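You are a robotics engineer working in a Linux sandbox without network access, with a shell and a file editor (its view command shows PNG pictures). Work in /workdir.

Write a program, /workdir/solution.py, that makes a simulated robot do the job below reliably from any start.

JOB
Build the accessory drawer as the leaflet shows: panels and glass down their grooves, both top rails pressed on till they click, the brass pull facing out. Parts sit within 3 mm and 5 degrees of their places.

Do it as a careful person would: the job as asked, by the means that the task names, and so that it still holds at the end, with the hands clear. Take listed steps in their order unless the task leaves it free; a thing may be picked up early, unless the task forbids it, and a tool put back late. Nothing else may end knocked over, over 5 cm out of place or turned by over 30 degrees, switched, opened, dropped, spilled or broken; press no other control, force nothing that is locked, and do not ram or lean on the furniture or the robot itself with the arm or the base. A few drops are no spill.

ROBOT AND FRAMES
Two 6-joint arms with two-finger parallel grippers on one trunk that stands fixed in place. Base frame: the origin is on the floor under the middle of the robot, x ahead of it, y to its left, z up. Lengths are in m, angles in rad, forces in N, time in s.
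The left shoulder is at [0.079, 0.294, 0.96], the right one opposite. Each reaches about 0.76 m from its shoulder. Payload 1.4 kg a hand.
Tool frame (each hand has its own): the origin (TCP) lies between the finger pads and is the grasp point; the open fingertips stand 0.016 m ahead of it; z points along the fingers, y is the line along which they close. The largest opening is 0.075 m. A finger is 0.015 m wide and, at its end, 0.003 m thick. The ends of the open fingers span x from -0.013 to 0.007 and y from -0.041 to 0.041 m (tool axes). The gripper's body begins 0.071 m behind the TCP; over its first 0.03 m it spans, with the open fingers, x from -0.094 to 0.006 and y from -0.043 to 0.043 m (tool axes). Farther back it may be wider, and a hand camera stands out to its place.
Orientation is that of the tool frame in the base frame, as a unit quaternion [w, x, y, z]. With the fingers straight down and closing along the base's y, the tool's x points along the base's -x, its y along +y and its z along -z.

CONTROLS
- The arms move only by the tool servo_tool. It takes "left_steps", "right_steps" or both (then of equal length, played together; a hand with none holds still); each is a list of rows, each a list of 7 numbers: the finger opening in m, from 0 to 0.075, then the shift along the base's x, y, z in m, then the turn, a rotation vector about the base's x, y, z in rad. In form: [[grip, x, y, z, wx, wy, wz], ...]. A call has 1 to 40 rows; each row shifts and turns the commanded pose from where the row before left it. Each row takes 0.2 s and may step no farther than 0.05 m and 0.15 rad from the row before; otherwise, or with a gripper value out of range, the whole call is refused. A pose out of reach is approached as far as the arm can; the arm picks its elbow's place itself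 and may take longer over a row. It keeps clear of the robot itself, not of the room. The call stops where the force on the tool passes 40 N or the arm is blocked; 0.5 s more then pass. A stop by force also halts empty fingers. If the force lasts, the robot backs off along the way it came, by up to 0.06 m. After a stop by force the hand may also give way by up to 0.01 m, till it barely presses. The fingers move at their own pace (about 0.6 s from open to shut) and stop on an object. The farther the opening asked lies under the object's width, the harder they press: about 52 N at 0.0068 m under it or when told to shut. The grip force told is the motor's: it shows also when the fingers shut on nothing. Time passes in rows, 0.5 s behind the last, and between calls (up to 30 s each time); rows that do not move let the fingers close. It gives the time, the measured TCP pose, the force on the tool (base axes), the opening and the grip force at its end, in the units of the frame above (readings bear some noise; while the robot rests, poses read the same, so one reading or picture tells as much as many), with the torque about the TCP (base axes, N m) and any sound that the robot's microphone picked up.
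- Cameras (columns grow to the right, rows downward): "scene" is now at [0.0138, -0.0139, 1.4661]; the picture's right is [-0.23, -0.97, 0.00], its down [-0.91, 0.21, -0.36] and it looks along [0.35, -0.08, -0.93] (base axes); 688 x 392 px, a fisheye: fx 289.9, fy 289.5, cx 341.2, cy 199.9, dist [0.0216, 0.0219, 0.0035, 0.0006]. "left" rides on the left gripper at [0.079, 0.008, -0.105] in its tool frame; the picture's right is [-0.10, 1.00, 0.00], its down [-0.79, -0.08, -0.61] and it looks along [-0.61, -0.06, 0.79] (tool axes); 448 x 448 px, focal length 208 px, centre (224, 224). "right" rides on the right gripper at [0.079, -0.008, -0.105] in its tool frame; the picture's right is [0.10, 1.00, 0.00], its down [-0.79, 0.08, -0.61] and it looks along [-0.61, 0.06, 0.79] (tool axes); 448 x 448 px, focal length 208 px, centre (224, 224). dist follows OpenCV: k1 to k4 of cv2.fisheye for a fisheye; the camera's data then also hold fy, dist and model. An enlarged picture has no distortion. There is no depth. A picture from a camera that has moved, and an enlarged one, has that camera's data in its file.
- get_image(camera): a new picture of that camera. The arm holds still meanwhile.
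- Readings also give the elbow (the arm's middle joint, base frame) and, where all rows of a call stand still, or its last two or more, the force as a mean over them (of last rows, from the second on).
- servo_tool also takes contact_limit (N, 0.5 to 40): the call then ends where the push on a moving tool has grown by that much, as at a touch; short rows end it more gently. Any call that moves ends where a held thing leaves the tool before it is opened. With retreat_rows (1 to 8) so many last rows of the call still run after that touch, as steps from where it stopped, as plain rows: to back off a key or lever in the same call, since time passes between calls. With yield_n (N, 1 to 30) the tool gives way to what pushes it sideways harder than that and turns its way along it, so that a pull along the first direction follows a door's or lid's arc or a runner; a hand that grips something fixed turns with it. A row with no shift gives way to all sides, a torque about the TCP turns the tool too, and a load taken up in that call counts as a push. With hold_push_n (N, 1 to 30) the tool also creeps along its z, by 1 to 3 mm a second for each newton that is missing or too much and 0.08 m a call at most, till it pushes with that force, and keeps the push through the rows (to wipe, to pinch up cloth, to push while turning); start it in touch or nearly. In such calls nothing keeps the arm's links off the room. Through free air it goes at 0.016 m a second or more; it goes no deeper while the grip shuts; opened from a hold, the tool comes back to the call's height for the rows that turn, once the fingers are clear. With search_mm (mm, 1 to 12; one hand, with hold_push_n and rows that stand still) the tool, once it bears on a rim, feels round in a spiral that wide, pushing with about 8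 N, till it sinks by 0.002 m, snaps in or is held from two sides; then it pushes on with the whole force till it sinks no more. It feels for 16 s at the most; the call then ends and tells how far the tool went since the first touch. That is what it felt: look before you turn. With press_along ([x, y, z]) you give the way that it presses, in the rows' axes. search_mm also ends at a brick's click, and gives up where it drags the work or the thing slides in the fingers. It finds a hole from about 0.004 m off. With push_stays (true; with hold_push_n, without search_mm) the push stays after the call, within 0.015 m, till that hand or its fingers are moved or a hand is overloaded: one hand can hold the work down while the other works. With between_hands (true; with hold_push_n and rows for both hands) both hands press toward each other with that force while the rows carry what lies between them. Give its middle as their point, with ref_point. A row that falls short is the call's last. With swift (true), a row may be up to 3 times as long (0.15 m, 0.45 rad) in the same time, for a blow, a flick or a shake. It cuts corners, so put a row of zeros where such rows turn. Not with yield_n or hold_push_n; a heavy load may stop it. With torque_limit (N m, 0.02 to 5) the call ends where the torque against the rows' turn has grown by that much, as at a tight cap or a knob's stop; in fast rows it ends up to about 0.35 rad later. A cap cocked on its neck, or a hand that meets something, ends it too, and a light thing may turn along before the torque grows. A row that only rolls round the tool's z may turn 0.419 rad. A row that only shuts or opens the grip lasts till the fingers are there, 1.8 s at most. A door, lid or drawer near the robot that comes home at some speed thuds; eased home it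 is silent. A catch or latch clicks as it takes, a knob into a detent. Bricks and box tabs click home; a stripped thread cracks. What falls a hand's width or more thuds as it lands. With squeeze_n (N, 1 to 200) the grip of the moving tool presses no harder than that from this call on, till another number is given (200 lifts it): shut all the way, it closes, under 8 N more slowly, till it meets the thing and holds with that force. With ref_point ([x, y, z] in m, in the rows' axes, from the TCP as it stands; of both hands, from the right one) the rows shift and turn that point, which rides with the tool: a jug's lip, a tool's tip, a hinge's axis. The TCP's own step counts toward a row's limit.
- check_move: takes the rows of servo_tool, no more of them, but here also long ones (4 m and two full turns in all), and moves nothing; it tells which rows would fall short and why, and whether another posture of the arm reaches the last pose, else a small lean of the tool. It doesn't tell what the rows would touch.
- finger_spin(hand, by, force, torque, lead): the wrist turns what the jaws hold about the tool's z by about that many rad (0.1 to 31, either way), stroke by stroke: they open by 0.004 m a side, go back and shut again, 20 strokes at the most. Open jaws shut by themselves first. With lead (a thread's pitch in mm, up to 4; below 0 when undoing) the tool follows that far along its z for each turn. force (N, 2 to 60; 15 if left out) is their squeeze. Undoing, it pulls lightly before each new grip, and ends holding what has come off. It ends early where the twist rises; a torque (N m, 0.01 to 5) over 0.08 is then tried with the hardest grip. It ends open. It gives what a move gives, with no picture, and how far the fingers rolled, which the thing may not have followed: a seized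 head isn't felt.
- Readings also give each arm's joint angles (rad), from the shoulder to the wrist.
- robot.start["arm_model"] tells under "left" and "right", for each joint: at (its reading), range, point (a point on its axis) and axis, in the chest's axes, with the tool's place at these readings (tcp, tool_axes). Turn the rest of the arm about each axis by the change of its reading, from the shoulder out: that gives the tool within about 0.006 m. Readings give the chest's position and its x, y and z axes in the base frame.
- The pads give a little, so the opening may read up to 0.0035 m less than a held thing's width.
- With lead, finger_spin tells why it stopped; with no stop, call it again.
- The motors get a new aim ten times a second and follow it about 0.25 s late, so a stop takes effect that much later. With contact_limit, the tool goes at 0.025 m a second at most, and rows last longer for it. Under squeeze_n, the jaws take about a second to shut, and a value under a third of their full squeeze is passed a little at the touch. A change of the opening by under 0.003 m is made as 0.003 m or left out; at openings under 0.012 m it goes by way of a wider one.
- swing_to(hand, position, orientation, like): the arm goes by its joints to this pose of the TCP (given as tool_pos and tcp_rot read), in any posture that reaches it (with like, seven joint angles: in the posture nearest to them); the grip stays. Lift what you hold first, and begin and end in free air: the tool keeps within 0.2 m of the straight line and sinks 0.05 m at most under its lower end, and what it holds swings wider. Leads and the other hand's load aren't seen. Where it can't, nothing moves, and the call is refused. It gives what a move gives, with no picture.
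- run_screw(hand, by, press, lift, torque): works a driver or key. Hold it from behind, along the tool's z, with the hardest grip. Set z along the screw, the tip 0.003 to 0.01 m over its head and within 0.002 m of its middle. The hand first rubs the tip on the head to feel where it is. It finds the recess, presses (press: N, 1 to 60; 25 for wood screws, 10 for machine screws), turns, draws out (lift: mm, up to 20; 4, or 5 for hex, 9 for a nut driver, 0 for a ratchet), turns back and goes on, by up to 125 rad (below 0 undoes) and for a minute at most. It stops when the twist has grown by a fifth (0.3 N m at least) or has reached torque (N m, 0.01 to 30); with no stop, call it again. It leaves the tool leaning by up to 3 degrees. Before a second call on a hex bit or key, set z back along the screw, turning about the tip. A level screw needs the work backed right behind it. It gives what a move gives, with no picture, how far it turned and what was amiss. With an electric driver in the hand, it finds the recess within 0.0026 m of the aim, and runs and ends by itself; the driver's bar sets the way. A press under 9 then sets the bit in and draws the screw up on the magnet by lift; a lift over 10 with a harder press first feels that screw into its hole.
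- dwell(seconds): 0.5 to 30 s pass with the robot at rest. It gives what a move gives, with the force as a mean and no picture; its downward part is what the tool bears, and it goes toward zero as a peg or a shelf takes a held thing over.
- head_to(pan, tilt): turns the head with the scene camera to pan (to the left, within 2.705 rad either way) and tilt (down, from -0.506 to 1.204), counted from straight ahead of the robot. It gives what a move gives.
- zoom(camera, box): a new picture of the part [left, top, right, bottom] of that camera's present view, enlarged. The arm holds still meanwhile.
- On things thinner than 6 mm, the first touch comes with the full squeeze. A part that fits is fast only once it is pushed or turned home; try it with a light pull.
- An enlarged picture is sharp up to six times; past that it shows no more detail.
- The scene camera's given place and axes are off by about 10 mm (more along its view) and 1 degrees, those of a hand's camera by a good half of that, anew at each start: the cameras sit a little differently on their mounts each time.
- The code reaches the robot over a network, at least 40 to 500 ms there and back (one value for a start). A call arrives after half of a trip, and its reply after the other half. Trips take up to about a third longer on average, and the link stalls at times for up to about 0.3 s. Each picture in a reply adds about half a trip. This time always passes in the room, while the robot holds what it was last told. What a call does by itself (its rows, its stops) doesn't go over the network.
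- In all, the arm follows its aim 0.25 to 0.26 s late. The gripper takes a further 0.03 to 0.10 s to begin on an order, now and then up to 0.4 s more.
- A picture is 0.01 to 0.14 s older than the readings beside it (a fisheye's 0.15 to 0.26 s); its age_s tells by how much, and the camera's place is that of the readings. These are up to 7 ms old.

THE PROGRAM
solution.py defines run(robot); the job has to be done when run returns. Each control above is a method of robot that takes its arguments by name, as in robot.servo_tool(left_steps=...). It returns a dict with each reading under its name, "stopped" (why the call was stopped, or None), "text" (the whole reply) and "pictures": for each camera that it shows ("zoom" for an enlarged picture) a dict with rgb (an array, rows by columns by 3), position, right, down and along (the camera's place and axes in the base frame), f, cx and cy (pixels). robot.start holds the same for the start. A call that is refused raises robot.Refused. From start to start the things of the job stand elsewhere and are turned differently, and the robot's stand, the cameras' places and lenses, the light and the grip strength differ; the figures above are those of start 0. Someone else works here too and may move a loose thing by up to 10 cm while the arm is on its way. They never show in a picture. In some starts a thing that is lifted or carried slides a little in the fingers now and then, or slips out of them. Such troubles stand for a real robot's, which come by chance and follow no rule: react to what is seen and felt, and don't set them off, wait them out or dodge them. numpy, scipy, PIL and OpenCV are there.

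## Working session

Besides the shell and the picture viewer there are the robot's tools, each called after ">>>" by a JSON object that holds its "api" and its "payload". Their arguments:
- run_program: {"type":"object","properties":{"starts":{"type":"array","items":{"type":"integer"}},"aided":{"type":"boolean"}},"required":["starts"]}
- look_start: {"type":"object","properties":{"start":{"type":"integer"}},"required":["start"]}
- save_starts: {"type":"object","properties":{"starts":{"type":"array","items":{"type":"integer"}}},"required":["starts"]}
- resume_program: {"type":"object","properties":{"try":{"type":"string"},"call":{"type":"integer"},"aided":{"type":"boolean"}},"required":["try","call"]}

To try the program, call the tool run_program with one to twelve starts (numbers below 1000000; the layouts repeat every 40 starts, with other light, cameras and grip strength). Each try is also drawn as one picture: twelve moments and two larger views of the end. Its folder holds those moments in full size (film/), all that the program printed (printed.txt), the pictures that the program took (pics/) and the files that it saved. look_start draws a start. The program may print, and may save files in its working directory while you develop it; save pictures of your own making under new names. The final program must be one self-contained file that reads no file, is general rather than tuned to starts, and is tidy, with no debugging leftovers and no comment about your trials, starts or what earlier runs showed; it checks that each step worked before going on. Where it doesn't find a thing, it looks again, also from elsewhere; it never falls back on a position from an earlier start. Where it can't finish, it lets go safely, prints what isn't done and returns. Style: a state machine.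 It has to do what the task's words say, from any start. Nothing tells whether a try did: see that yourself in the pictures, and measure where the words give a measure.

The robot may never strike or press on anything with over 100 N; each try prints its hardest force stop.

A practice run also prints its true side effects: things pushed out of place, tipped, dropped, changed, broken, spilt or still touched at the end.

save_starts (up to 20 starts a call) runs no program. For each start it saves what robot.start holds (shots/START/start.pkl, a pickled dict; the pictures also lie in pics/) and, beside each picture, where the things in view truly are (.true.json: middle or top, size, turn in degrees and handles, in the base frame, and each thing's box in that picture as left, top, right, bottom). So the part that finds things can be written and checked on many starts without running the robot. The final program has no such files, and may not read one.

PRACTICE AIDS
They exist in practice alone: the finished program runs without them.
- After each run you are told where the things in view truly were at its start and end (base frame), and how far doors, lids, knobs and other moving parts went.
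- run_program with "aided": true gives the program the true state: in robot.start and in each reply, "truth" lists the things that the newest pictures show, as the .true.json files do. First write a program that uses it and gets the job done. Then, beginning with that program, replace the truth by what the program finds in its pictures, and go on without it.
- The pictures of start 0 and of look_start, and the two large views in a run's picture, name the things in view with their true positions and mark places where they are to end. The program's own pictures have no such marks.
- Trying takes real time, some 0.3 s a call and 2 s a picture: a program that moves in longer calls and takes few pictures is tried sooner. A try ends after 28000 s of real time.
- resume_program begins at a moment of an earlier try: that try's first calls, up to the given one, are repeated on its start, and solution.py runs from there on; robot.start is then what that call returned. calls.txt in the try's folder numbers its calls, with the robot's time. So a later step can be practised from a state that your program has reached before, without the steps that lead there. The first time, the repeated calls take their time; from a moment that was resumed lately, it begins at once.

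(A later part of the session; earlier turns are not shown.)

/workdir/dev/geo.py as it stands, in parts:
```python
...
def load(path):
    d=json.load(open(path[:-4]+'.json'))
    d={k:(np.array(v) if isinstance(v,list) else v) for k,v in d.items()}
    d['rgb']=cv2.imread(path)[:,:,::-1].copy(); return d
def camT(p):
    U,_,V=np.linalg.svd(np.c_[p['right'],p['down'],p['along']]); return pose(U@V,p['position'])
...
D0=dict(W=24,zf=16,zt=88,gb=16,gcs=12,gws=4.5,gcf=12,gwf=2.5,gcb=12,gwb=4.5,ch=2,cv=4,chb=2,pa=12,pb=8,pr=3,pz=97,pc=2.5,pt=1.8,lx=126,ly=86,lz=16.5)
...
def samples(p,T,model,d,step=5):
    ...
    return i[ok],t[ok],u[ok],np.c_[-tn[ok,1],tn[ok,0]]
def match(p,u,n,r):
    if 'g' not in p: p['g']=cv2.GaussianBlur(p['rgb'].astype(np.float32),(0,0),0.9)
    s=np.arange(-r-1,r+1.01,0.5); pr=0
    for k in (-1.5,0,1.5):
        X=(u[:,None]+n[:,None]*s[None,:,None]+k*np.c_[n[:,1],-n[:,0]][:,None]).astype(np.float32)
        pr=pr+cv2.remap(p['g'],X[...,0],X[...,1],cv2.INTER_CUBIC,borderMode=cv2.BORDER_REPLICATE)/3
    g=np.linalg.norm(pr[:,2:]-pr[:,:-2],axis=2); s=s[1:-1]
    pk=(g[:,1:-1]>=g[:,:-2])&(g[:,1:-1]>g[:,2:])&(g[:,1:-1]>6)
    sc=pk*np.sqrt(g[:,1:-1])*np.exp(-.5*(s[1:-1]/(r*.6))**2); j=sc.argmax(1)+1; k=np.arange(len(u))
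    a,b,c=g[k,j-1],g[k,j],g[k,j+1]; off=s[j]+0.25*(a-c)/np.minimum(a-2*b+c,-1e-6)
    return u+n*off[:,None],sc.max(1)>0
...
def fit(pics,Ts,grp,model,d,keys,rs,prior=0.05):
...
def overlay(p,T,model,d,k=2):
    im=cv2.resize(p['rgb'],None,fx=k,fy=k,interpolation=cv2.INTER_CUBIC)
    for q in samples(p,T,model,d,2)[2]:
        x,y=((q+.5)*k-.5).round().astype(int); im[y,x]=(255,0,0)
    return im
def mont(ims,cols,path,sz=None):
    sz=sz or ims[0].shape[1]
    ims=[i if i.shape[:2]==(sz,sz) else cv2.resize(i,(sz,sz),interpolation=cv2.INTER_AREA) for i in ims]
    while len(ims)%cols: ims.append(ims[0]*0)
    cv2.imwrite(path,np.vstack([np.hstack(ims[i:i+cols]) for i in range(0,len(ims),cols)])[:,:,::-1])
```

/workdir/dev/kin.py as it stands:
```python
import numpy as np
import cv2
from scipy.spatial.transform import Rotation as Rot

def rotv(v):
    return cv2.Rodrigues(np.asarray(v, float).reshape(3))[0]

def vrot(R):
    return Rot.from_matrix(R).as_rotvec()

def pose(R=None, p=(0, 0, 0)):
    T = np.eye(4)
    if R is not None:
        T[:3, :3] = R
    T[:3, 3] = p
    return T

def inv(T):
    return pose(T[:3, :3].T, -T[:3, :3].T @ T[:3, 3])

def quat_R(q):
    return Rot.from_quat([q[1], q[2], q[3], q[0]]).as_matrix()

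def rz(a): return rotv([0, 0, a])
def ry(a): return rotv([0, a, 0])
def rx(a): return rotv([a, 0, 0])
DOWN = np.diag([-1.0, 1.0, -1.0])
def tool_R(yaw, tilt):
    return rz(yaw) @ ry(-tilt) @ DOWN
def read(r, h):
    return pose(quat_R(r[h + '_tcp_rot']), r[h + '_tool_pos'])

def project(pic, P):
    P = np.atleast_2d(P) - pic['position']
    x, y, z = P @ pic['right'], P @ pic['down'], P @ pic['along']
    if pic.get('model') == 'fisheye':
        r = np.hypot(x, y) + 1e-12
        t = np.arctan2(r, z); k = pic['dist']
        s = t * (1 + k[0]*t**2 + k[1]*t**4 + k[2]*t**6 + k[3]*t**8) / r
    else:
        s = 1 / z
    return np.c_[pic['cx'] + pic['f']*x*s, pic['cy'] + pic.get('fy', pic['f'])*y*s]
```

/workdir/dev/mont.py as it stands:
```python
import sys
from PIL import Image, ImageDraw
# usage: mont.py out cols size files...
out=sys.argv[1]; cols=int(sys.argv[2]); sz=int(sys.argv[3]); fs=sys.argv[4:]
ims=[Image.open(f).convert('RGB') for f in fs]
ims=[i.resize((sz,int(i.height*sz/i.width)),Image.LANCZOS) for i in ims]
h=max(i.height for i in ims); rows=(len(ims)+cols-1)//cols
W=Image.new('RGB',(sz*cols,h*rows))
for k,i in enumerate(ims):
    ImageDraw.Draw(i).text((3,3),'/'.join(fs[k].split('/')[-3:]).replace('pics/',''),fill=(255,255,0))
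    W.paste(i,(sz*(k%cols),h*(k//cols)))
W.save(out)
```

View /tmp/a.png

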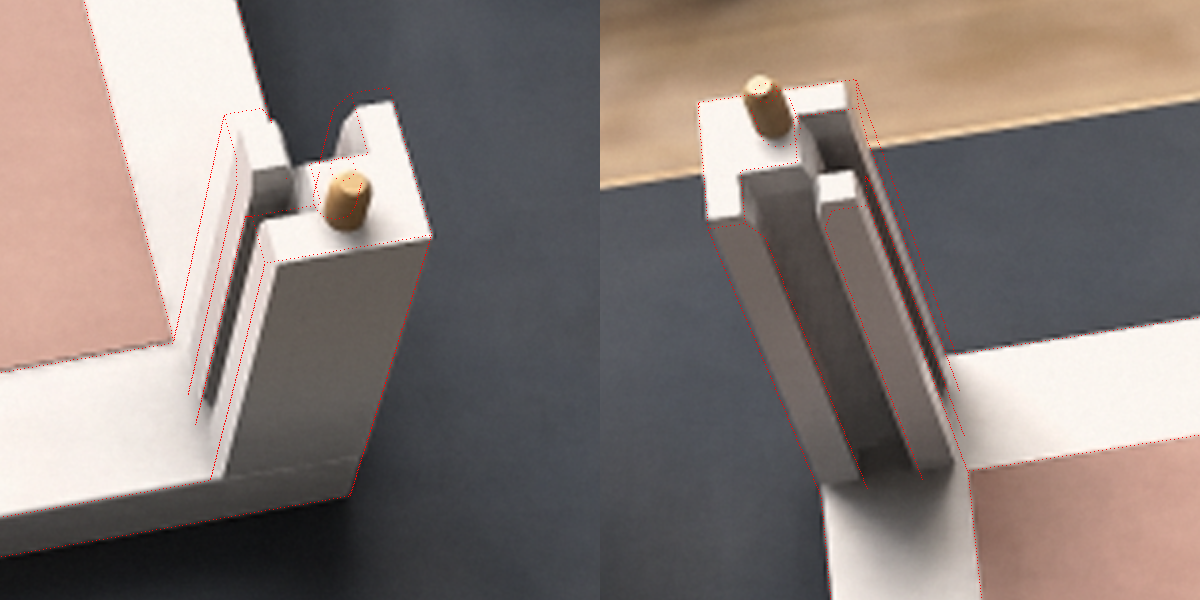

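```bash
cd /workdir/dev; cat >> geo.py <<'E'
def coarse(p,T,model,d,rng=7):
    g=cv2.GaussianBlur(p['rgb'].astype(np.float32),(0,0),1.0); gx=cv2.Sobel(g,-1,1,0)/8; gy=cv2.Sobel(g,-1,0,1)/8
    mag=np.sqrt((gx**2+gy**2).sum(2))+1e-3
    maps=[]
    for b in range(8):
        a=b*np.pi/8; m=np.linalg.norm(gx*np.cos(a)+gy*np.sin(a),axis=2); maps.append(cv2.GaussianBlur(((m/mag)**8*m/(m+8)).astype(np.float32),(0,0),1.2))
    maps=np.array(maps); i,t,u,n=samples(p,T,model,d,3); b=np.round(np.arctan2(n[:,1],n[:,0])/np.pi*8).astype(int)%8
    E=model(d,inv(T)[:3,3]*1000)[0]; P=E[i,0]+(E[i,1]-E[i,0])*t[:,None]; Q=P@T[:3,:3].T+T[:3,3]
    rs=np.random.default_rng(0); sg=np.r_[[np.radians(rng/2)]*3,[0.004]*3]; X=rs.normal(size=(20000,6))*sg
    for it in range(8):
        Z=np.einsum('kij,nj->kni',Rot.from_rotvec(X[:,:3]).as_matrix(),Q)+X[:,None,3:]
        U=np.clip((Z[...,:2]/Z[...,2:]*p['f']+[p['cx'],p['cy']]),0,447).astype(int)
        sc=maps[b[None],U[...,1],U[...,0]].mean(1)-0.003*((X/sg)**2).sum(1); o=np.argsort(-sc)[:30]; best=X[o[0]]
        X=np.vstack([X[o],np.repeat(X[o],100,0)+rs.normal(size=(3000,6))*sg*0.3*0.75**it])
    return pose(rotv(best[:3]),best[3:])@T
E
cat > g2.py <<'E'
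from geo import *
import pickle
P=[load(f'../runs/004_start2/pics/{k:03d}_zoom.png') for k in (6,10,11,8,9)]
TD=pose(rz(np.radians(-90.6)),[0.423,-0.042,0.748])
s=688/600
uv=np.array([[91,267],[451,212],[506,427],[115,494]])*s
X=np.array([[-126,86,16.5],[126,86,16.5],[126,-86,16.5],[-126,-86,16.5]])/1000
p=P[0];K=np.array([[p['f'],0,p['cx']],[0,p['f'],p['cy']],[0,0,1]])
ok,rv,tv=cv2.solvePnP(X,uv,K,None); T=pose(rotv(rv),tv.ravel())
d=dict(D0,W=22,gcs=11,gcf=11,gcb=11,pa=11)
Ts,d=fit(P[:1],[T],[0],drawer,d,['lx','ly','zt','zf'],[8,6,4,3])
Ts,d=fit(P,Ts,[0]*5,drawer,d,['lx','ly','zt','zf','W','pa','pb','lz'],[6,4,3,3])
grp=[0]*5
fs=sorted(glob.glob('../runs/006_start2/pics/*.png'))[3:]
G=[]
for f in fs:
    if 'zoom' in f: G[-1].append(f)
    else: G.append([f])
for g in G:
    if g[0][-13:-4].strip('/')[:3] in ('017','022','027','030'): continue
    Q=[load(f) for f in g]; T0=inv(camT(Q[0]))@TD
    T=coarse(Q[0],T0,drawer,d)
    (T,),_=fit(Q[:1],[T],[0],drawer,d,[],[4,3,2])
    (T,),_=fit(Q,[T],[0]*len(Q),drawer,d,[],[12,8,6,4,3])
    C=TD@inv(T); C0=camT(Q[0]); print(g[0][-13:],'cam err',(C[:3,3]-C0[:3,3])*1000,np.degrees(vrot(C[:3,:3]@C0[:3,:3].T)))
    P+=Q; grp+=[len(Ts)]*len(Q); Ts.append(T)
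Ts,d=fit(P,Ts,grp,drawer,d,[k for k in d],[10,8,6,4,3,3,2])
pickle.dump((P,Ts,grp,d),open('/tmp/g2.pkl','wb'))
mont([overlay(p,Ts[g],drawer,d,1) for p,g in zip(P,grp) if g and p['f']>300][:12],4,'/tmp/a.png')
E
time python3 g2.py
```

```text
med 0.15107178417727288 1539 {'lx': 126.03, 'ly': 86.51, 'zt': 87.63, 'zf': 16.03}
med 0.17905296058701586 3656 {'lx': 126.16, 'ly': 86.5, 'zt': 87.58, 'zf': 15.55, 'W': 21.95, 'pa': 10.89, 'pb': 5.77, 'lz': 15.84}
med 0.22585026388890744 659 {}
med 0.37339843464614464 2060 {}
002_right.png cam err [ 3.32 -4.36 -5.31] [-0.73  0.57  2.68]
med 0.3118215516255187 529 {}
med 0.36479707553157986 1671 {}
007_right.png cam err [ 7.72  3.23 -4.5 ] [-0.79 -0.39  2.32]
med 0.09327408014120493 443 {}Traceback (most recent call last):
  File "/workdir/dev/g2.py", line 24, in <module>
    (T,),_=fit(Q,[T],[0]*len(Q),drawer,d,[],[12,8,6,4,3])
           ~~~^^^^^^^^^^^^^^^^^^^^^^^^^^^^^^^^^^^^^^^^^^^
  File "/workdir/dev/geo.py", line 75, in fit
    i,t,u,n=samples(p,Ts[gi],model,d); m,ok=match(p,u,n,r); M.append((i[ok],t[ok],m[ok],n[ok])); C[gi]=np.zeros(3)
                                            ~~~~~^^^^^^^^^
  File "/workdir/dev/geo.py", line 62, in match
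    pr=pr+cv2.remap(p['g'],X[...,0],X[...,1],cv2.INTER_CUBIC,borderMode=cv2.BORDER_REPLICATE)/3
          ~~~~~~~~~^^^^^^^^^^^^^^^^^^^^^^^^^^^^^^^^^^^^^^^^^^^^^^^^^^^^^^^^^^^^^^^^^^^^^^^^^^
cv2.error: OpenCV(4.12.0) /io/opencv/modules/imgproc/src/imgwarp.cpp:1703: error: (-215:Assertion failed) !_map1.empty() in function 'remap'


real	0m12.192s
user	0m10.099s
sys	0m2.264s
```

View /tmp/a.png

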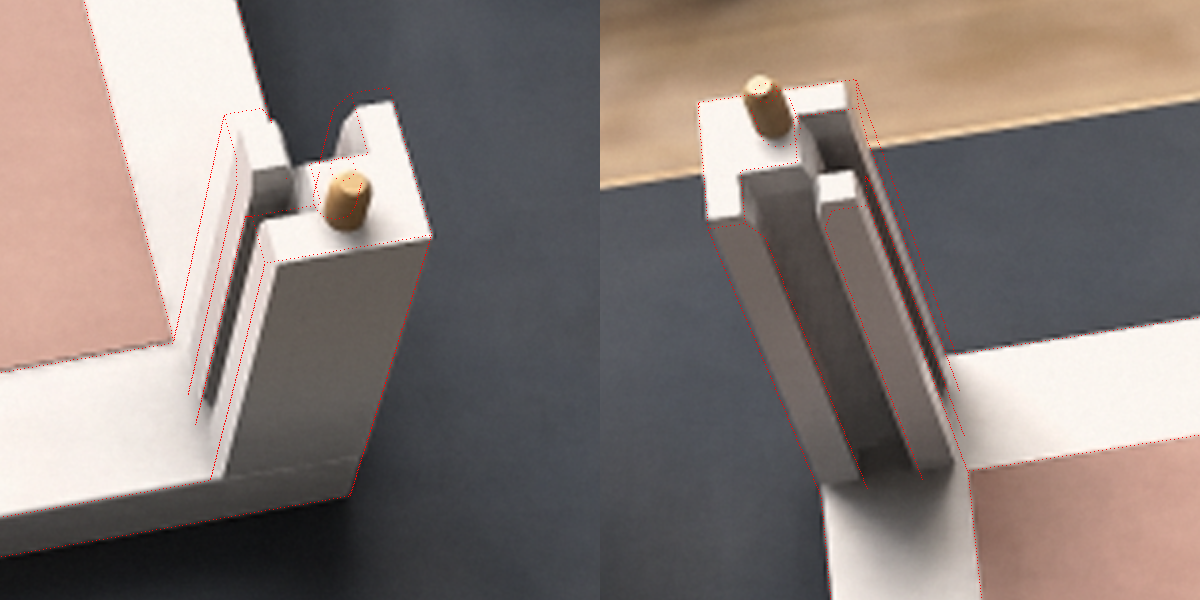

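```bash
cd /workdir/dev; sed -i "s/^def match(p,u,n,r):/def match(p,u,n,r):\n    if not len(u): return u,np.zeros(0,bool)/" geo.py; time python3 g2.py | grep -v '{}'
```

```text
med 0.15107178417727288 1539 {'lx': 126.03, 'ly': 86.51, 'zt': 87.63, 'zf': 16.03}
med 0.17905296058701586 3656 {'lx': 126.16, 'ly': 86.5, 'zt': 87.58, 'zf': 15.55, 'W': 21.95, 'pa': 10.89, 'pb': 5.77, 'lz': 15.84}
002_right.png cam err [ 3.32 -4.36 -5.31] [-0.73  0.57  2.68]
007_right.png cam err [ 7.72  3.23 -4.5 ] [-0.79 -0.39  2.32]
011_right.png cam err [ 5.94 -4.62 -4.94] [-1.53  0.91  2.41]
/036_left.png cam err [-2.71 -3.34 -4.29] [-0.44  2.75  1.95]
/041_left.png cam err [-0.48  9.74 -1.3 ] [1.54 0.98 2.28]
/044_left.png cam err [ 1.02 10.61 -1.26] [1.67 1.02 2.27]
med 0.2165607927244597 12488 {'W': 22.06, 'zf': 14.73, 'zt': 87.18, 'gb': 16.31, 'gcs': 11.03, 'gws': 4.44, 'gcf': 11.01, 'gwf': 2.26, 'gcb': 11.13, 'gwb': 4.31, 'ch': 1.5, 'cv': 4.62, 'chb': 1.69, 'pa': 11.02, 'pb': 6.0, 'pr': 2.96, 'pz': 96.22, 'pc': 2.5, 'pt': 1.84, 'lx': 126.07, 'ly': 86.26, 'lz': 15.38}
real	0m22.849s
user	0m20.107s
sys	0m3.763s
```

View /tmp/a.png

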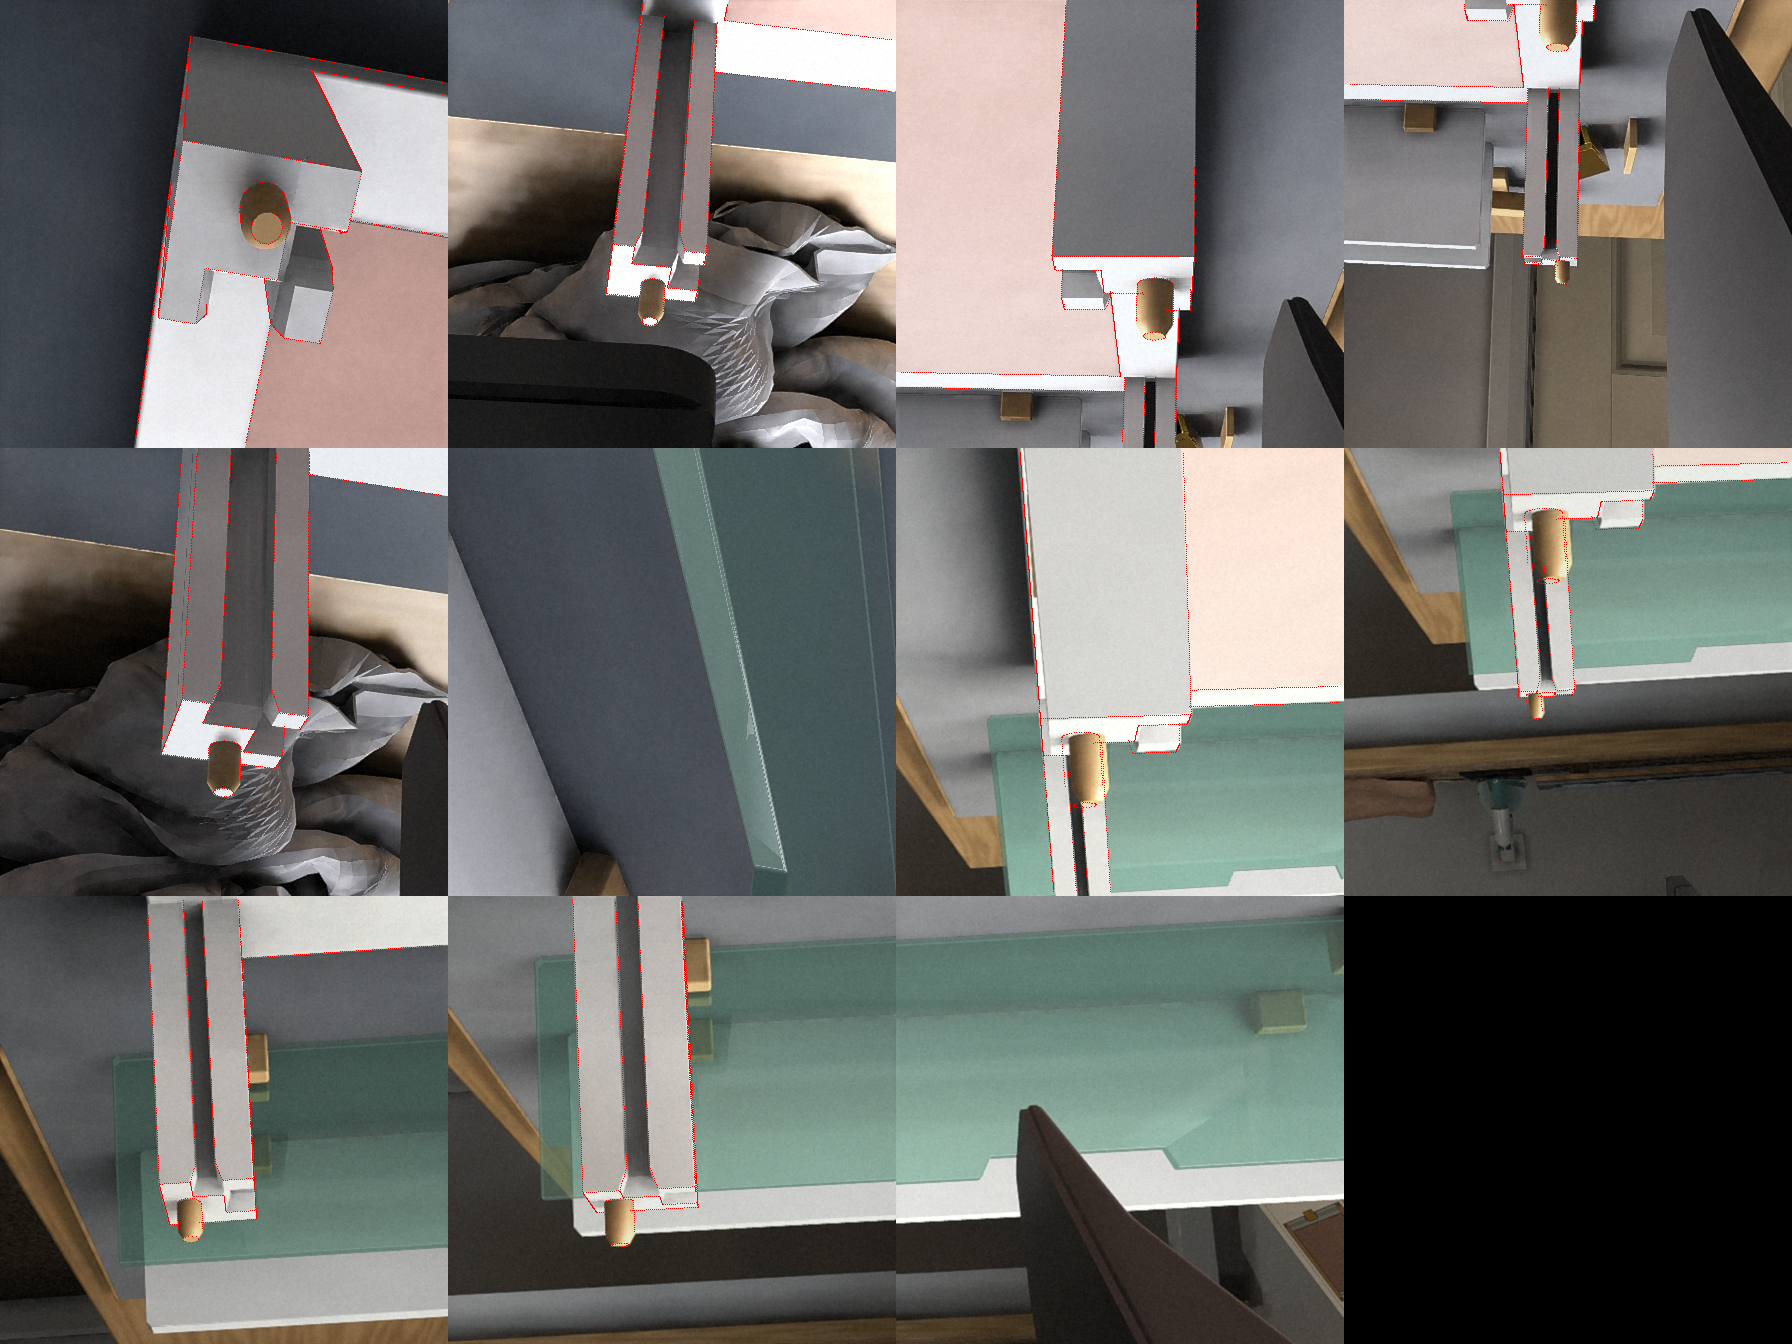

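```bash
cd /workdir/dev; cat > g3.py <<'E'
from geo import *
import pickle,itertools
P,Ts,grp,d=pickle.load(open('/tmp/g2.pkl','rb'))
def boxE(lo,hi):
    E=[]
    for ax in range(3):
        for c in itertools.product((0,1),repeat=2):
            a=[0,0,0];b=[0,0,0]; o=[k for k in range(3) if k!=ax]
            for k,v in zip(o,c): a[k]=b[k]=(lo,hi)[v][k]
            a[ax]=lo[ax];b[ax]=hi[ax];E.append((a,b))
    return E
def mk(B,E=()):
    return np.array(sum([boxE(*b) for b in B],[])+list(E),float)/1000,np.sort(np.array(B,float),1)/1000
def pull(d,eye):
    g=type('G',(),d)
    prof=[(-12.5,9),(12.5,9),(12.5,-9),(g.s1+g.ch,-9),(g.s1,-9+g.cv),(g.s1,g.zt),(g.s0,g.zt),(g.s0,-9+g.cv),(g.s0-g.ch,-9),(g.m,-9),(g.m,g.zt),(g.l,g.zt),(g.l,g.zl),(-12.5,g.zl)]
    E=[]
    for k,a in enumerate(prof):
        b=prof[(k+1)%len(prof)]
        E+=[((s*24,*a),(s*24,*b)) for s in (1,-1)]
        if k in (0,1,2,13): E.append(((-24,*a),(24,*a)))
    B=[((-24,-12.5,g.zt),(24,12.5,9)),((-24,g.s1,-9+g.cv),(24,12.5,9)),((-24,g.m,-9+g.cv),(24,g.s0,9)),((-24,g.s1+g.ch,-9),(24,12.5,9)),((-24,g.m,-9),(24,g.s0-g.ch,9)),((-24,-12.5,g.zl),(24,g.l,9))]
    return np.array(E,float)/1000,np.array(B,float)/1000
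dp=dict(s1=9.5,s0=5,m=2,l=-10,zl=-4.5,zt=6,ch=2,cv=4)
R=pose(rz(np.radians(-78))@rx(np.radians(16)),[0.32,0.222,0.756])
Q=[];TT=[]
X=np.array([[-24,-12.5,9],[-24,12.5,9],[24,12.5,9],[24,-12.5,9],[-24,12.5,-9]])/1000
for k,uv in ((28,[[135,198],[258,224],[254,303],[156,282],[275,143]]),(31,[[118,211],[245,241],[245,297],[145,273],[264,148]])):
    p=load(f'../runs/006_start2/pics/{k:03d}_zoom.png');K=np.array([[p['f'],0,p['cx']],[0,p['f'],p['cy']],[0,0,1]])
    T=inv(camT(p))@R
    ok,rv,tv=cv2.solvePnP(X,np.array(uv,float),K,None,vrot(T[:3,:3]),T[:3,3].copy(),True); Q.append(p);TT.append(pose(rotv(rv),tv.ravel()))
TT,dp=fit(Q,TT,[0,1],pull,dp,list(dp),[8,6,4,3,3,2])
ims=[overlay(p,T,pull,dp,3)[300:1000,250:950] for p,T in zip(Q,TT)]
# board things, in drawer frame (nominal layout)
def board(d,eye):
    g=type('G',(),d); B=[((-440,-170,-8),(440,170,0))]
    for x,t,ys in ((215,2,(-g.y1,g.y1)),(280,4,(-g.y1,g.y1)),(-215,4,(30-g.y2,30+g.y2)),(-280,4,(30-g.y2,30+g.y2))):
        for y in ys:
            for s in (1,-1): B.append(((x+s*(t+g.gap),y-g.bl,0),(x+s*(t+g.gap+g.bw),y+g.bl,g.bh)))
    for x in (355,-355):
        for y in (g.ry,-g.ry): B.append(((x-g.rl,y-g.rw,0),(x+g.rl,y+g.rw,8)))
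    B.append(((g.sx-g.sl,g.sy-g.sw,0),(g.sx+g.sl,g.sy+g.sw,g.sh)))
    B+=[((276,-133+g.o1,0),(284,133+g.o1,g.ph)),((-219,-63+g.o2,0),(-211,123+g.o2,g.ph)),((-284,-63+g.o3,0),(-276,123+g.o3,g.ph))]
    E=boxE((-g.mx,-g.my,0),(g.mx,g.my,0.01))[0:8:2]
    prof=[(-133,0),(133,0),(133,g.ph),(g.n1,g.ph),(g.n0,g.nz),(-g.n0,g.nz),(-g.n1,g.ph),(-133,g.ph)]
    for k,a in enumerate(prof):
        b=prof[(k+1)%8]; E+=[((x,a[0]+g.o4,a[1]),(x,b[0]+g.o4,b[1])) for x in (213,217)]
    E,B=mk(B,E); o=np.array([g.ox,g.oy,g.oz])/1000; return E+o,B+o
db=dict(y1=80,y2=56,gap=.5,bl=8,bw=6,bh=16,ry=60,rl=20,rw=6,sx=-250,sy=-135,sl=30,sw=2,sh=16,ph=71,mx=437,my=167,n0=24,n1=27,nz=64,ox=0,oy=0,oz=-.6,o1=0,o2=0,o3=0,o4=0)
P.append(load('../runs/004_start2/pics/007_zoom.png'));grp.append(0)
import geo
u0=geo.upd; geo.upd=lambda T,x,c:T
_,db=fit(P,Ts,grp,board,db,list(db),[14,10,8,6,4,3])
ims+=[overlay(P[k],Ts[grp[k]],board,db,1) for k in (3,4,-1)]+[overlay(P[-2],Ts[grp[-2]],board,db,2)]
mont(ims,3,'/tmp/a.png',688)
E
python3 g3.py
```

```text
med 0.2189724576348786 626 {'s1': 9.2, 's0': 4.6, 'm': 1.16, 'l': -9.56, 'zl': -4.67, 'zt': 5.33, 'ch': 1.68, 'cv': 2.39}
med 0.6761243071440886 24831 {'y1': 82.64, 'y2': 60.42, 'gap': 0.62, 'bl': 7.0, 'bw': 5.53, 'bh': 15.11, 'ry': 59.54, 'rl': 18.87, 'rw': 6.67, 'sx': -250.73, 'sy': -136.59, 'sl': 28.33, 'sw': -0.0, 'sh': 18.03, 'ph': 73.3, 'mx': 438.06, 'my': 169.7, 'n0': 24.41, 'n1': 27.45, 'nz': 67.06, 'ox': 0.09, 'oy': 0.58, 'oz': -2.99, 'o1': -0.03, 'o2': -0.43, 'o3': -0.36, 'o4': -0.39}
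```

View /tmp/a.png

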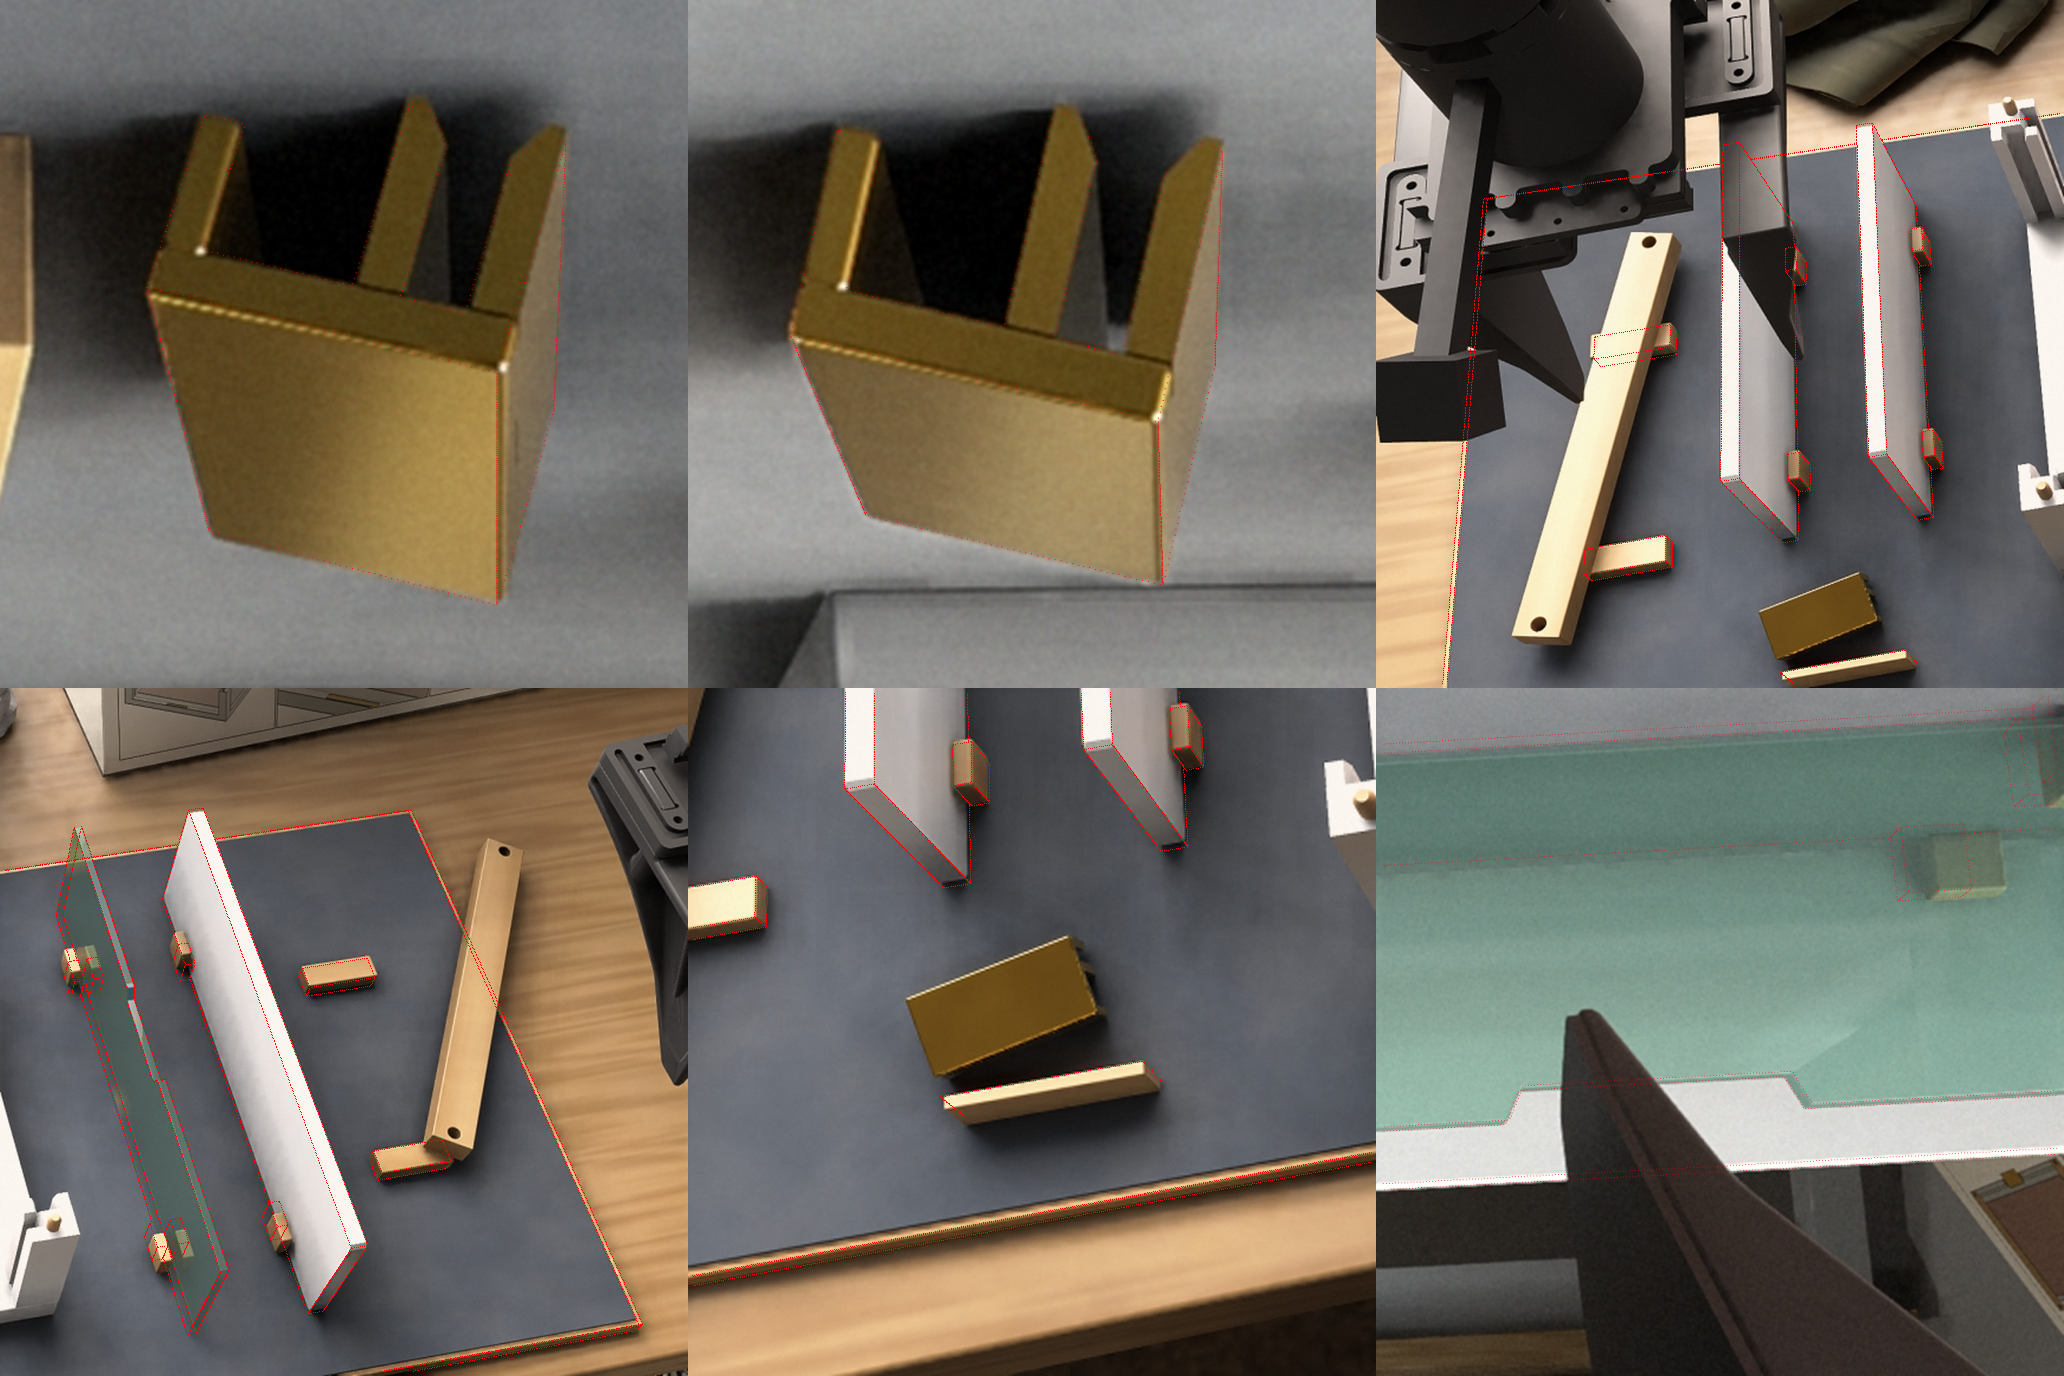

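```bash
cd /workdir/dev; sed -i 's/^db=dict.*/db=dict(y1=88,y2=61,gap=.5,bl=7,bw=5,bh=12,ry=60,rl=18,rw=6,sx=-250,sy=-135,sl=28,sw=2,sh=16,ph=71,mx=438,my=168,n0=24.4,n1=27.5,nz=65,ox=0,oy=0,oz=-.8,o1=0,o2=0,o3=0,o4=0)/; s/list(db),\[14,10,8,6,4,3\]/[k for k in db if k not in ("oz","oy","ox")],[8,6,4,3,2]/' g3.py; python3 g3.py
cat > e3.py <<'E'
import pickle
np.set_printoptions(precision=2, suppress=True, linewidth=200)
def run(robot):
    S={'r':robot.start}; C={h:read(robot.start,h) for h in ('left','right')}
    def go(h,p,R,g=0.075,v=0.03,**kw):
        T=C[h]; d=np.array(p)-T[:3,3]; w=vrot(R@T[:3,:3].T); C[h]=pose(R,p)
        n=int(max(np.linalg.norm(d)/v,np.linalg.norm(w)/(v*3.3)))+1
        S['r']=r=robot.servo_tool(**{h+'_steps':[[g,*(d/n),*(w/n)]]*n+[[g,0,0,0,0,0,0]]*2},**kw)
        T=read(r,h); print('go',h,'err mm',(T[:3,3]-p)*1000,'deg',np.degrees(vrot(T[:3,:3]@R.T)),r['stopped'],r[h+'_contact_force'],r[h+'_wrist_torque'],r[h+'_opening'],r[h+'_grip_force'],[(k,r[k]) for k in r if k not in robot.start and 'allow' not in k])
    def shot(h,pts,half):
        p=robot.get_image(camera=h)['pictures'][h]
        for P in pts:
            u=project(p,P)[0]; s=p['rgb'].shape
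            u=np.clip(u,half,[s[1]-half,s[0]-half])
            r=robot.zoom(camera=h,box=[int(u[0]-half),int(u[1]-half),int(u[0]+half),int(u[1]+half)])
    go('right',[0.33,-0.2,0.90],tool_R(0,0.0))
    go('left',[0.33,0.1,0.97],tool_R(-1.5,1.2)); shot('left',[[0.33,-0.2,1.02]],95)
    go('right',[0.33,-0.2,0.90],tool_R(-1.5,0.0)); shot('left',[[0.33,-0.2,1.02]],95)
    for g in (0.075,0.04,0.02,0):
        go('right',[0.33,-0.2,0.90],tool_R(-1.5,0.0),g); robot.zoom(camera='right',box=[150,150,310,310])
    shot('left',[[0.33,-0.2,0.95]],45)
    go('left',[0.3,0.3,0.97],tool_R(0,0.2))
    go('right',[0.322,-0.179,0.88],tool_R(0,0.0),0.045)
    go('right',[0.322,-0.177,0.822],tool_R(0,0.0),0.045,0.01); shot('right',[[0.322,-0.179,0.83]],60)
    go('right',[0.322,-0.177,0.822],tool_R(0,0.0),0.0); shot('right',[[0.322,-0.179,0.83]],60)
    def tr(): print([t for t in robot.get_image(camera='scene')['truth'] if t['name']=='drawer floor'])
    tr()
    go('right',[0.29,-0.177,0.822],tool_R(0,0.0),0.0,0.005); tr()
    c=np.array([0.39,-0.04,0.822])
    for a in (0.25,0.5,0.75):
        go('right',c+rz(a)@[-0.1,-0.137,0],tool_R(a,0.0),0.0,0.005); tr()
    p=c+rz(a)@[-0.1,-0.137,0]-[0.03,0,0]
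    go('right',p,tool_R(a,0.0),0.0,0.005); tr()
    go('right',p,tool_R(a,0.0),0.04,0.005)
    go('right',p+[0,0,0.08],tool_R(a,0.0),0.04,0.02); tr()
E
cd ..; cat dev/kin.py dev/e3.py > solution.py
```

```text
med 0.2189724576348786 626 {'s1': 9.2, 's0': 4.6, 'm': 1.16, 'l': -9.56, 'zl': -4.67, 'zt': 5.33, 'ch': 1.68, 'cv': 2.39}
med 0.48424255831199353 23071 {'y1': 89.59, 'y2': 59.81, 'gap': 1.1, 'bl': 7.7, 'bw': 5.4, 'bh': 13.36, 'ry': 60.0, 'rl': 19.73, 'rw': 6.66, 'sx': -250.6, 'sy': -135.98, 'sl': 28.33, 'sw': -0.0, 'sh': 15.77, 'ph': 71.15, 'mx': 436.72, 'my': 167.83, 'n0': 24.46, 'n1': 27.44, 'nz': 65.06, 'o1': 0.53, 'o2': 0.35, 'o3': 0.35, 'o4': 0.17}
```

>>> {"api": "run_program", "payload": {"starts": [2], "aided": true}}

```text
start 2: the program ran to its end; ended at 58 s after 39 calls; force stops 0; side effects: none; picture: runs/007_start2/film.png
truly, at the start (base frame, m): drawer floor middle [0.423, -0.042, 0.796], turned -91.0 degrees; side panel middle [0.458, 0.172, 0.784], turned -91.0 degrees; side panel middle [0.46, 0.237, 0.784], turned -91.0 degrees; back panel middle [0.416, -0.322, 0.784], turned -1.0 degrees; glass pane middle [0.418, -0.257, 0.784], turned -1.0 degrees; brass pull middle [0.32, 0.222, 0.756], turned -78.0 degrees; top rail middle [0.44, 0.322, 0.762], turned 76.0 degrees; top rail middle [0.446, -0.467, 0.756], turned -121.0 degrees; grey work board middle [0.423, -0.042, 0.752], turned -91.0 degrees
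truly, at the end (base frame, m): drawer floor middle [0.382, -0.041, 0.796], turned -51.0 degrees; side panel middle [0.458, 0.172, 0.784], turned -91.0 degrees; side panel middle [0.46, 0.237, 0.784], turned -91.0 degrees; back panel middle [0.416, -0.322, 0.784], turned -1.0 degrees; glass pane middle [0.418, -0.257, 0.784], turned -1.0 degrees; brass pull middle [0.32, 0.222, 0.756], turned -78.0 degrees; top rail middle [0.44, 0.322, 0.762], turned 76.0 degrees; top rail middle [0.446, -0.467, 0.756], turned -121.0 degrees; grey work board middle [0.423, -0.042, 0.752], turned -91.0 degrees; white lounge t-shirt middle [0.738, -0.183, 0.784], its own corners (two of the hem, then the upper outer ends) [[0.832, -0.175, 0.743], [0.728, -0.201, 0.742], [0.819, -0.054, 0.752], [0.807, -0.242, 0.741]], the middle of its top edge [0.628, -0.151, 0.745], 12% lying open
[('left_mean force', [-1.41, -0.33, -0.88]), ('right_mean force', [-0.05, -0.73, 0.2])]
[{'name': 'drawer floor', 'centre': [0.423, -0.043, 0.796], 'size': [0.3, 0.22, 0.097], 'yaw': -91.0, 'tilt': 0, 'foot_top_z': [0.748, 0.845]}]
go right err mm [21.2  2.9  0.7] deg [ 0.8  -4.01 -3.32] None [4.0, -0.6, 1.4] [0.12, 0.12, -0.49] 0.0219 50.9 [('left_mean force', [-1.22, 0.07, -0.12]), ('right_mean force', [6.53, -0.72, 0.84])]
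[{'name': 'drawer floor', 'centre': [0.416, -0.042, 0.796], 'size': [0.3, 0.22, 0.097], 'yaw': -92.0, 'tilt': 0, 'foot_top_z': [0.748, 0.845]}]
go right err mm [5.2  2.08 0.1 ] deg [ 0.66 -1.54 -3.3 ] None [-1.8, -0.4, -0.1] [0.09, -0.01, -0.47] 0.0219 51.6 [('left_mean force', [-0.52, -0.1, -0.45]), ('right_mean force', [-2.31, -0.75, 0.18])]
[{'name': 'drawer floor', 'centre': [0.4, -0.042, 0.796], 'size': [0.3, 0.22, 0.097], 'yaw': -78.0, 'tilt': 0, 'foot_top_z': [0.748, 0.845]}]
go right err mm [0.78 0.67 0.  ] deg [ 0.67 -0.77 -2.99] None [-2.8, -0.2, -0.6] [0.03, -0.24, -0.46] 0.0219 50.8 [('left_mean force', [-0.67, -0.12, -0.33]), ('right_mean force', [-3.81, -0.68, 0.28])]
[{'name': 'drawer floor', 'centre': [0.395, -0.043, 0.796], 'size': [0.3, 0.22, 0.097], 'yaw': -64.0, 'tilt': 0, 'foot_top_z': [0.748, 0.845]}]
go right err mm [-0.62  0.41 -0.2 ] deg [ 0.23 -0.28 -3.82] None [-3.1, -1.1, 0.2] [-0.03, 0.0, -0.57] 0.0219 50.6 [('left_mean force', [-0.52, -0.13, -0.39]), ('right_mean force', [-3.73, -0.7, 0.56])]
[{'name': 'drawer floor', 'centre': [0.396, -0.042, 0.796], 'size': [0.3, 0.22, 0.097], 'yaw': -50.0, 'tilt': 0, 'foot_top_z': [0.748, 0.845]}]
go right err mm [12.08  1.41  0.4 ] deg [ 1.43 -2.39 -3.71] None [4.2, -0.1, 0.6] [0.3, 0.2, -0.57] 0.022 50.7 [('left_mean force', [-0.66, -0.17, -0.49]), ('right_mean force', [5.83, 0.0, 0.46])]
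[{'name': 'drawer floor', 'centre': [0.382, -0.041, 0.796], 'size': [0.3, 0.22, 0.097], 'yaw': -51.0, 'tilt': 0, 'foot_top_z': [0.748, 0.845]}]
go right err mm [ 0.68  0.21 -0.9 ] deg [ 0.38 -0.34 -0.52] None [0.3, -0.6, 0.6] [0.04, -0.04, -0.04] 0.0401 0.1 [('left_mean force', [-0.64, -0.2, -0.42]), ('right_mean force', [1.89, -0.17, -0.18])]
go right err mm [-2.72 -0.99 -3.8 ] deg [0.   0.62 0.1 ] None [-0.4, -0.2, -0.5] [0.06, -0.02, -0.02] 0.0401 0.1 [('left_mean force', [-0.87, -0.37, -0.24]), ('right_mean force', [0.07, 0.41, -1.59])]
[{'name': 'drawer floor', 'centre': [0.382, -0.041, 0.796], 'size': [0.3, 0.22, 0.097], 'yaw': -51.0, 'tilt': 0, 'foot_top_z': [0.748, 0.845]}]
```

```bash
cd /workdir; tail -n 19 runs/007*/printed.txt | head -8; python3 dev/mont.py /tmp/a.png 3 600 runs/007*/pics/*zoom.png
```

```text
go right err mm [-0.5 -0.3 -0.2] deg [-0.25  0.23 -0.08] None [-1.0, -0.2, 0.1] [0.0, 0.0, 0.02] 0.0 38.8 [('left_mean force', [0.21, -0.23, 0.2]), ('right_mean force', [-0.49, -0.08, -0.61])]
go left err mm [-0.9  0.2 -0.5] deg [-0.09 -0.02 -0.24] None [-1.1, -0.1, -0.4] [-0.06, -0.02, -0.05] 0.075 0.1 [('left_mean force', [-3.4, -0.22, -2.67]), ('right_mean force', [-0.41, 0.31, -0.33])]
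go right err mm [-1.3 -1.  -0.4] deg [ 0.11  0.   -0.46] None [-1.3, -1.4, -0.3] [0.0, 0.0, 0.02] 0.0446 0.1 [('left_mean force', [-1.14, 0.02, -0.94]), ('right_mean force', [-2.03, -1.35, -0.95])]
go right err mm [ 0.9 -0.6  1.5] deg [ 0.23 -0.34 -0.34] None [-0.7, -1.0, 0.0] [-0.03, -0.02, 0.01] 0.0446 0.1 [('left_mean force', [-1.22, 0.3, -0.84]), ('right_mean force', [0.45, -0.45, 2.14])]
go right err mm [0.7 0.5 0.3] deg [ 0.34 -0.11 -1.38] None [-0.3, -0.9, -0.4] [0.22, 0.07, -0.26] 0.022 51.5 [('left_mean force', [-1.41, -0.33, -0.88]), ('right_mean force', [-0.05, -0.73, 0.2])]
[{'name': 'drawer floor', 'centre': [0.423, -0.043, 0.796], 'size': [0.3, 0.22, 0.097], 'yaw': -91.0, 'tilt': 0, 'foot_top_z': [0.748, 0.845]}]
go right err mm [21.2  2.9  0.7] deg [ 0.8  -4.01 -3.32] None [4.0, -0.6, 1.4] [0.12, 0.12, -0.49] 0.0219 50.9 [('left_mean force', [-1.22, 0.07, -0.12]), ('right_mean force', [6.53, -0.72, 0.84])]
[{'name': 'drawer floor', 'centre': [0.416, -0.042, 0.796], 'size': [0.3, 0.22, 0.097], 'yaw': -92.0, 'tilt': 0, 'foot_top_z': [0.748, 0.845]}]
```

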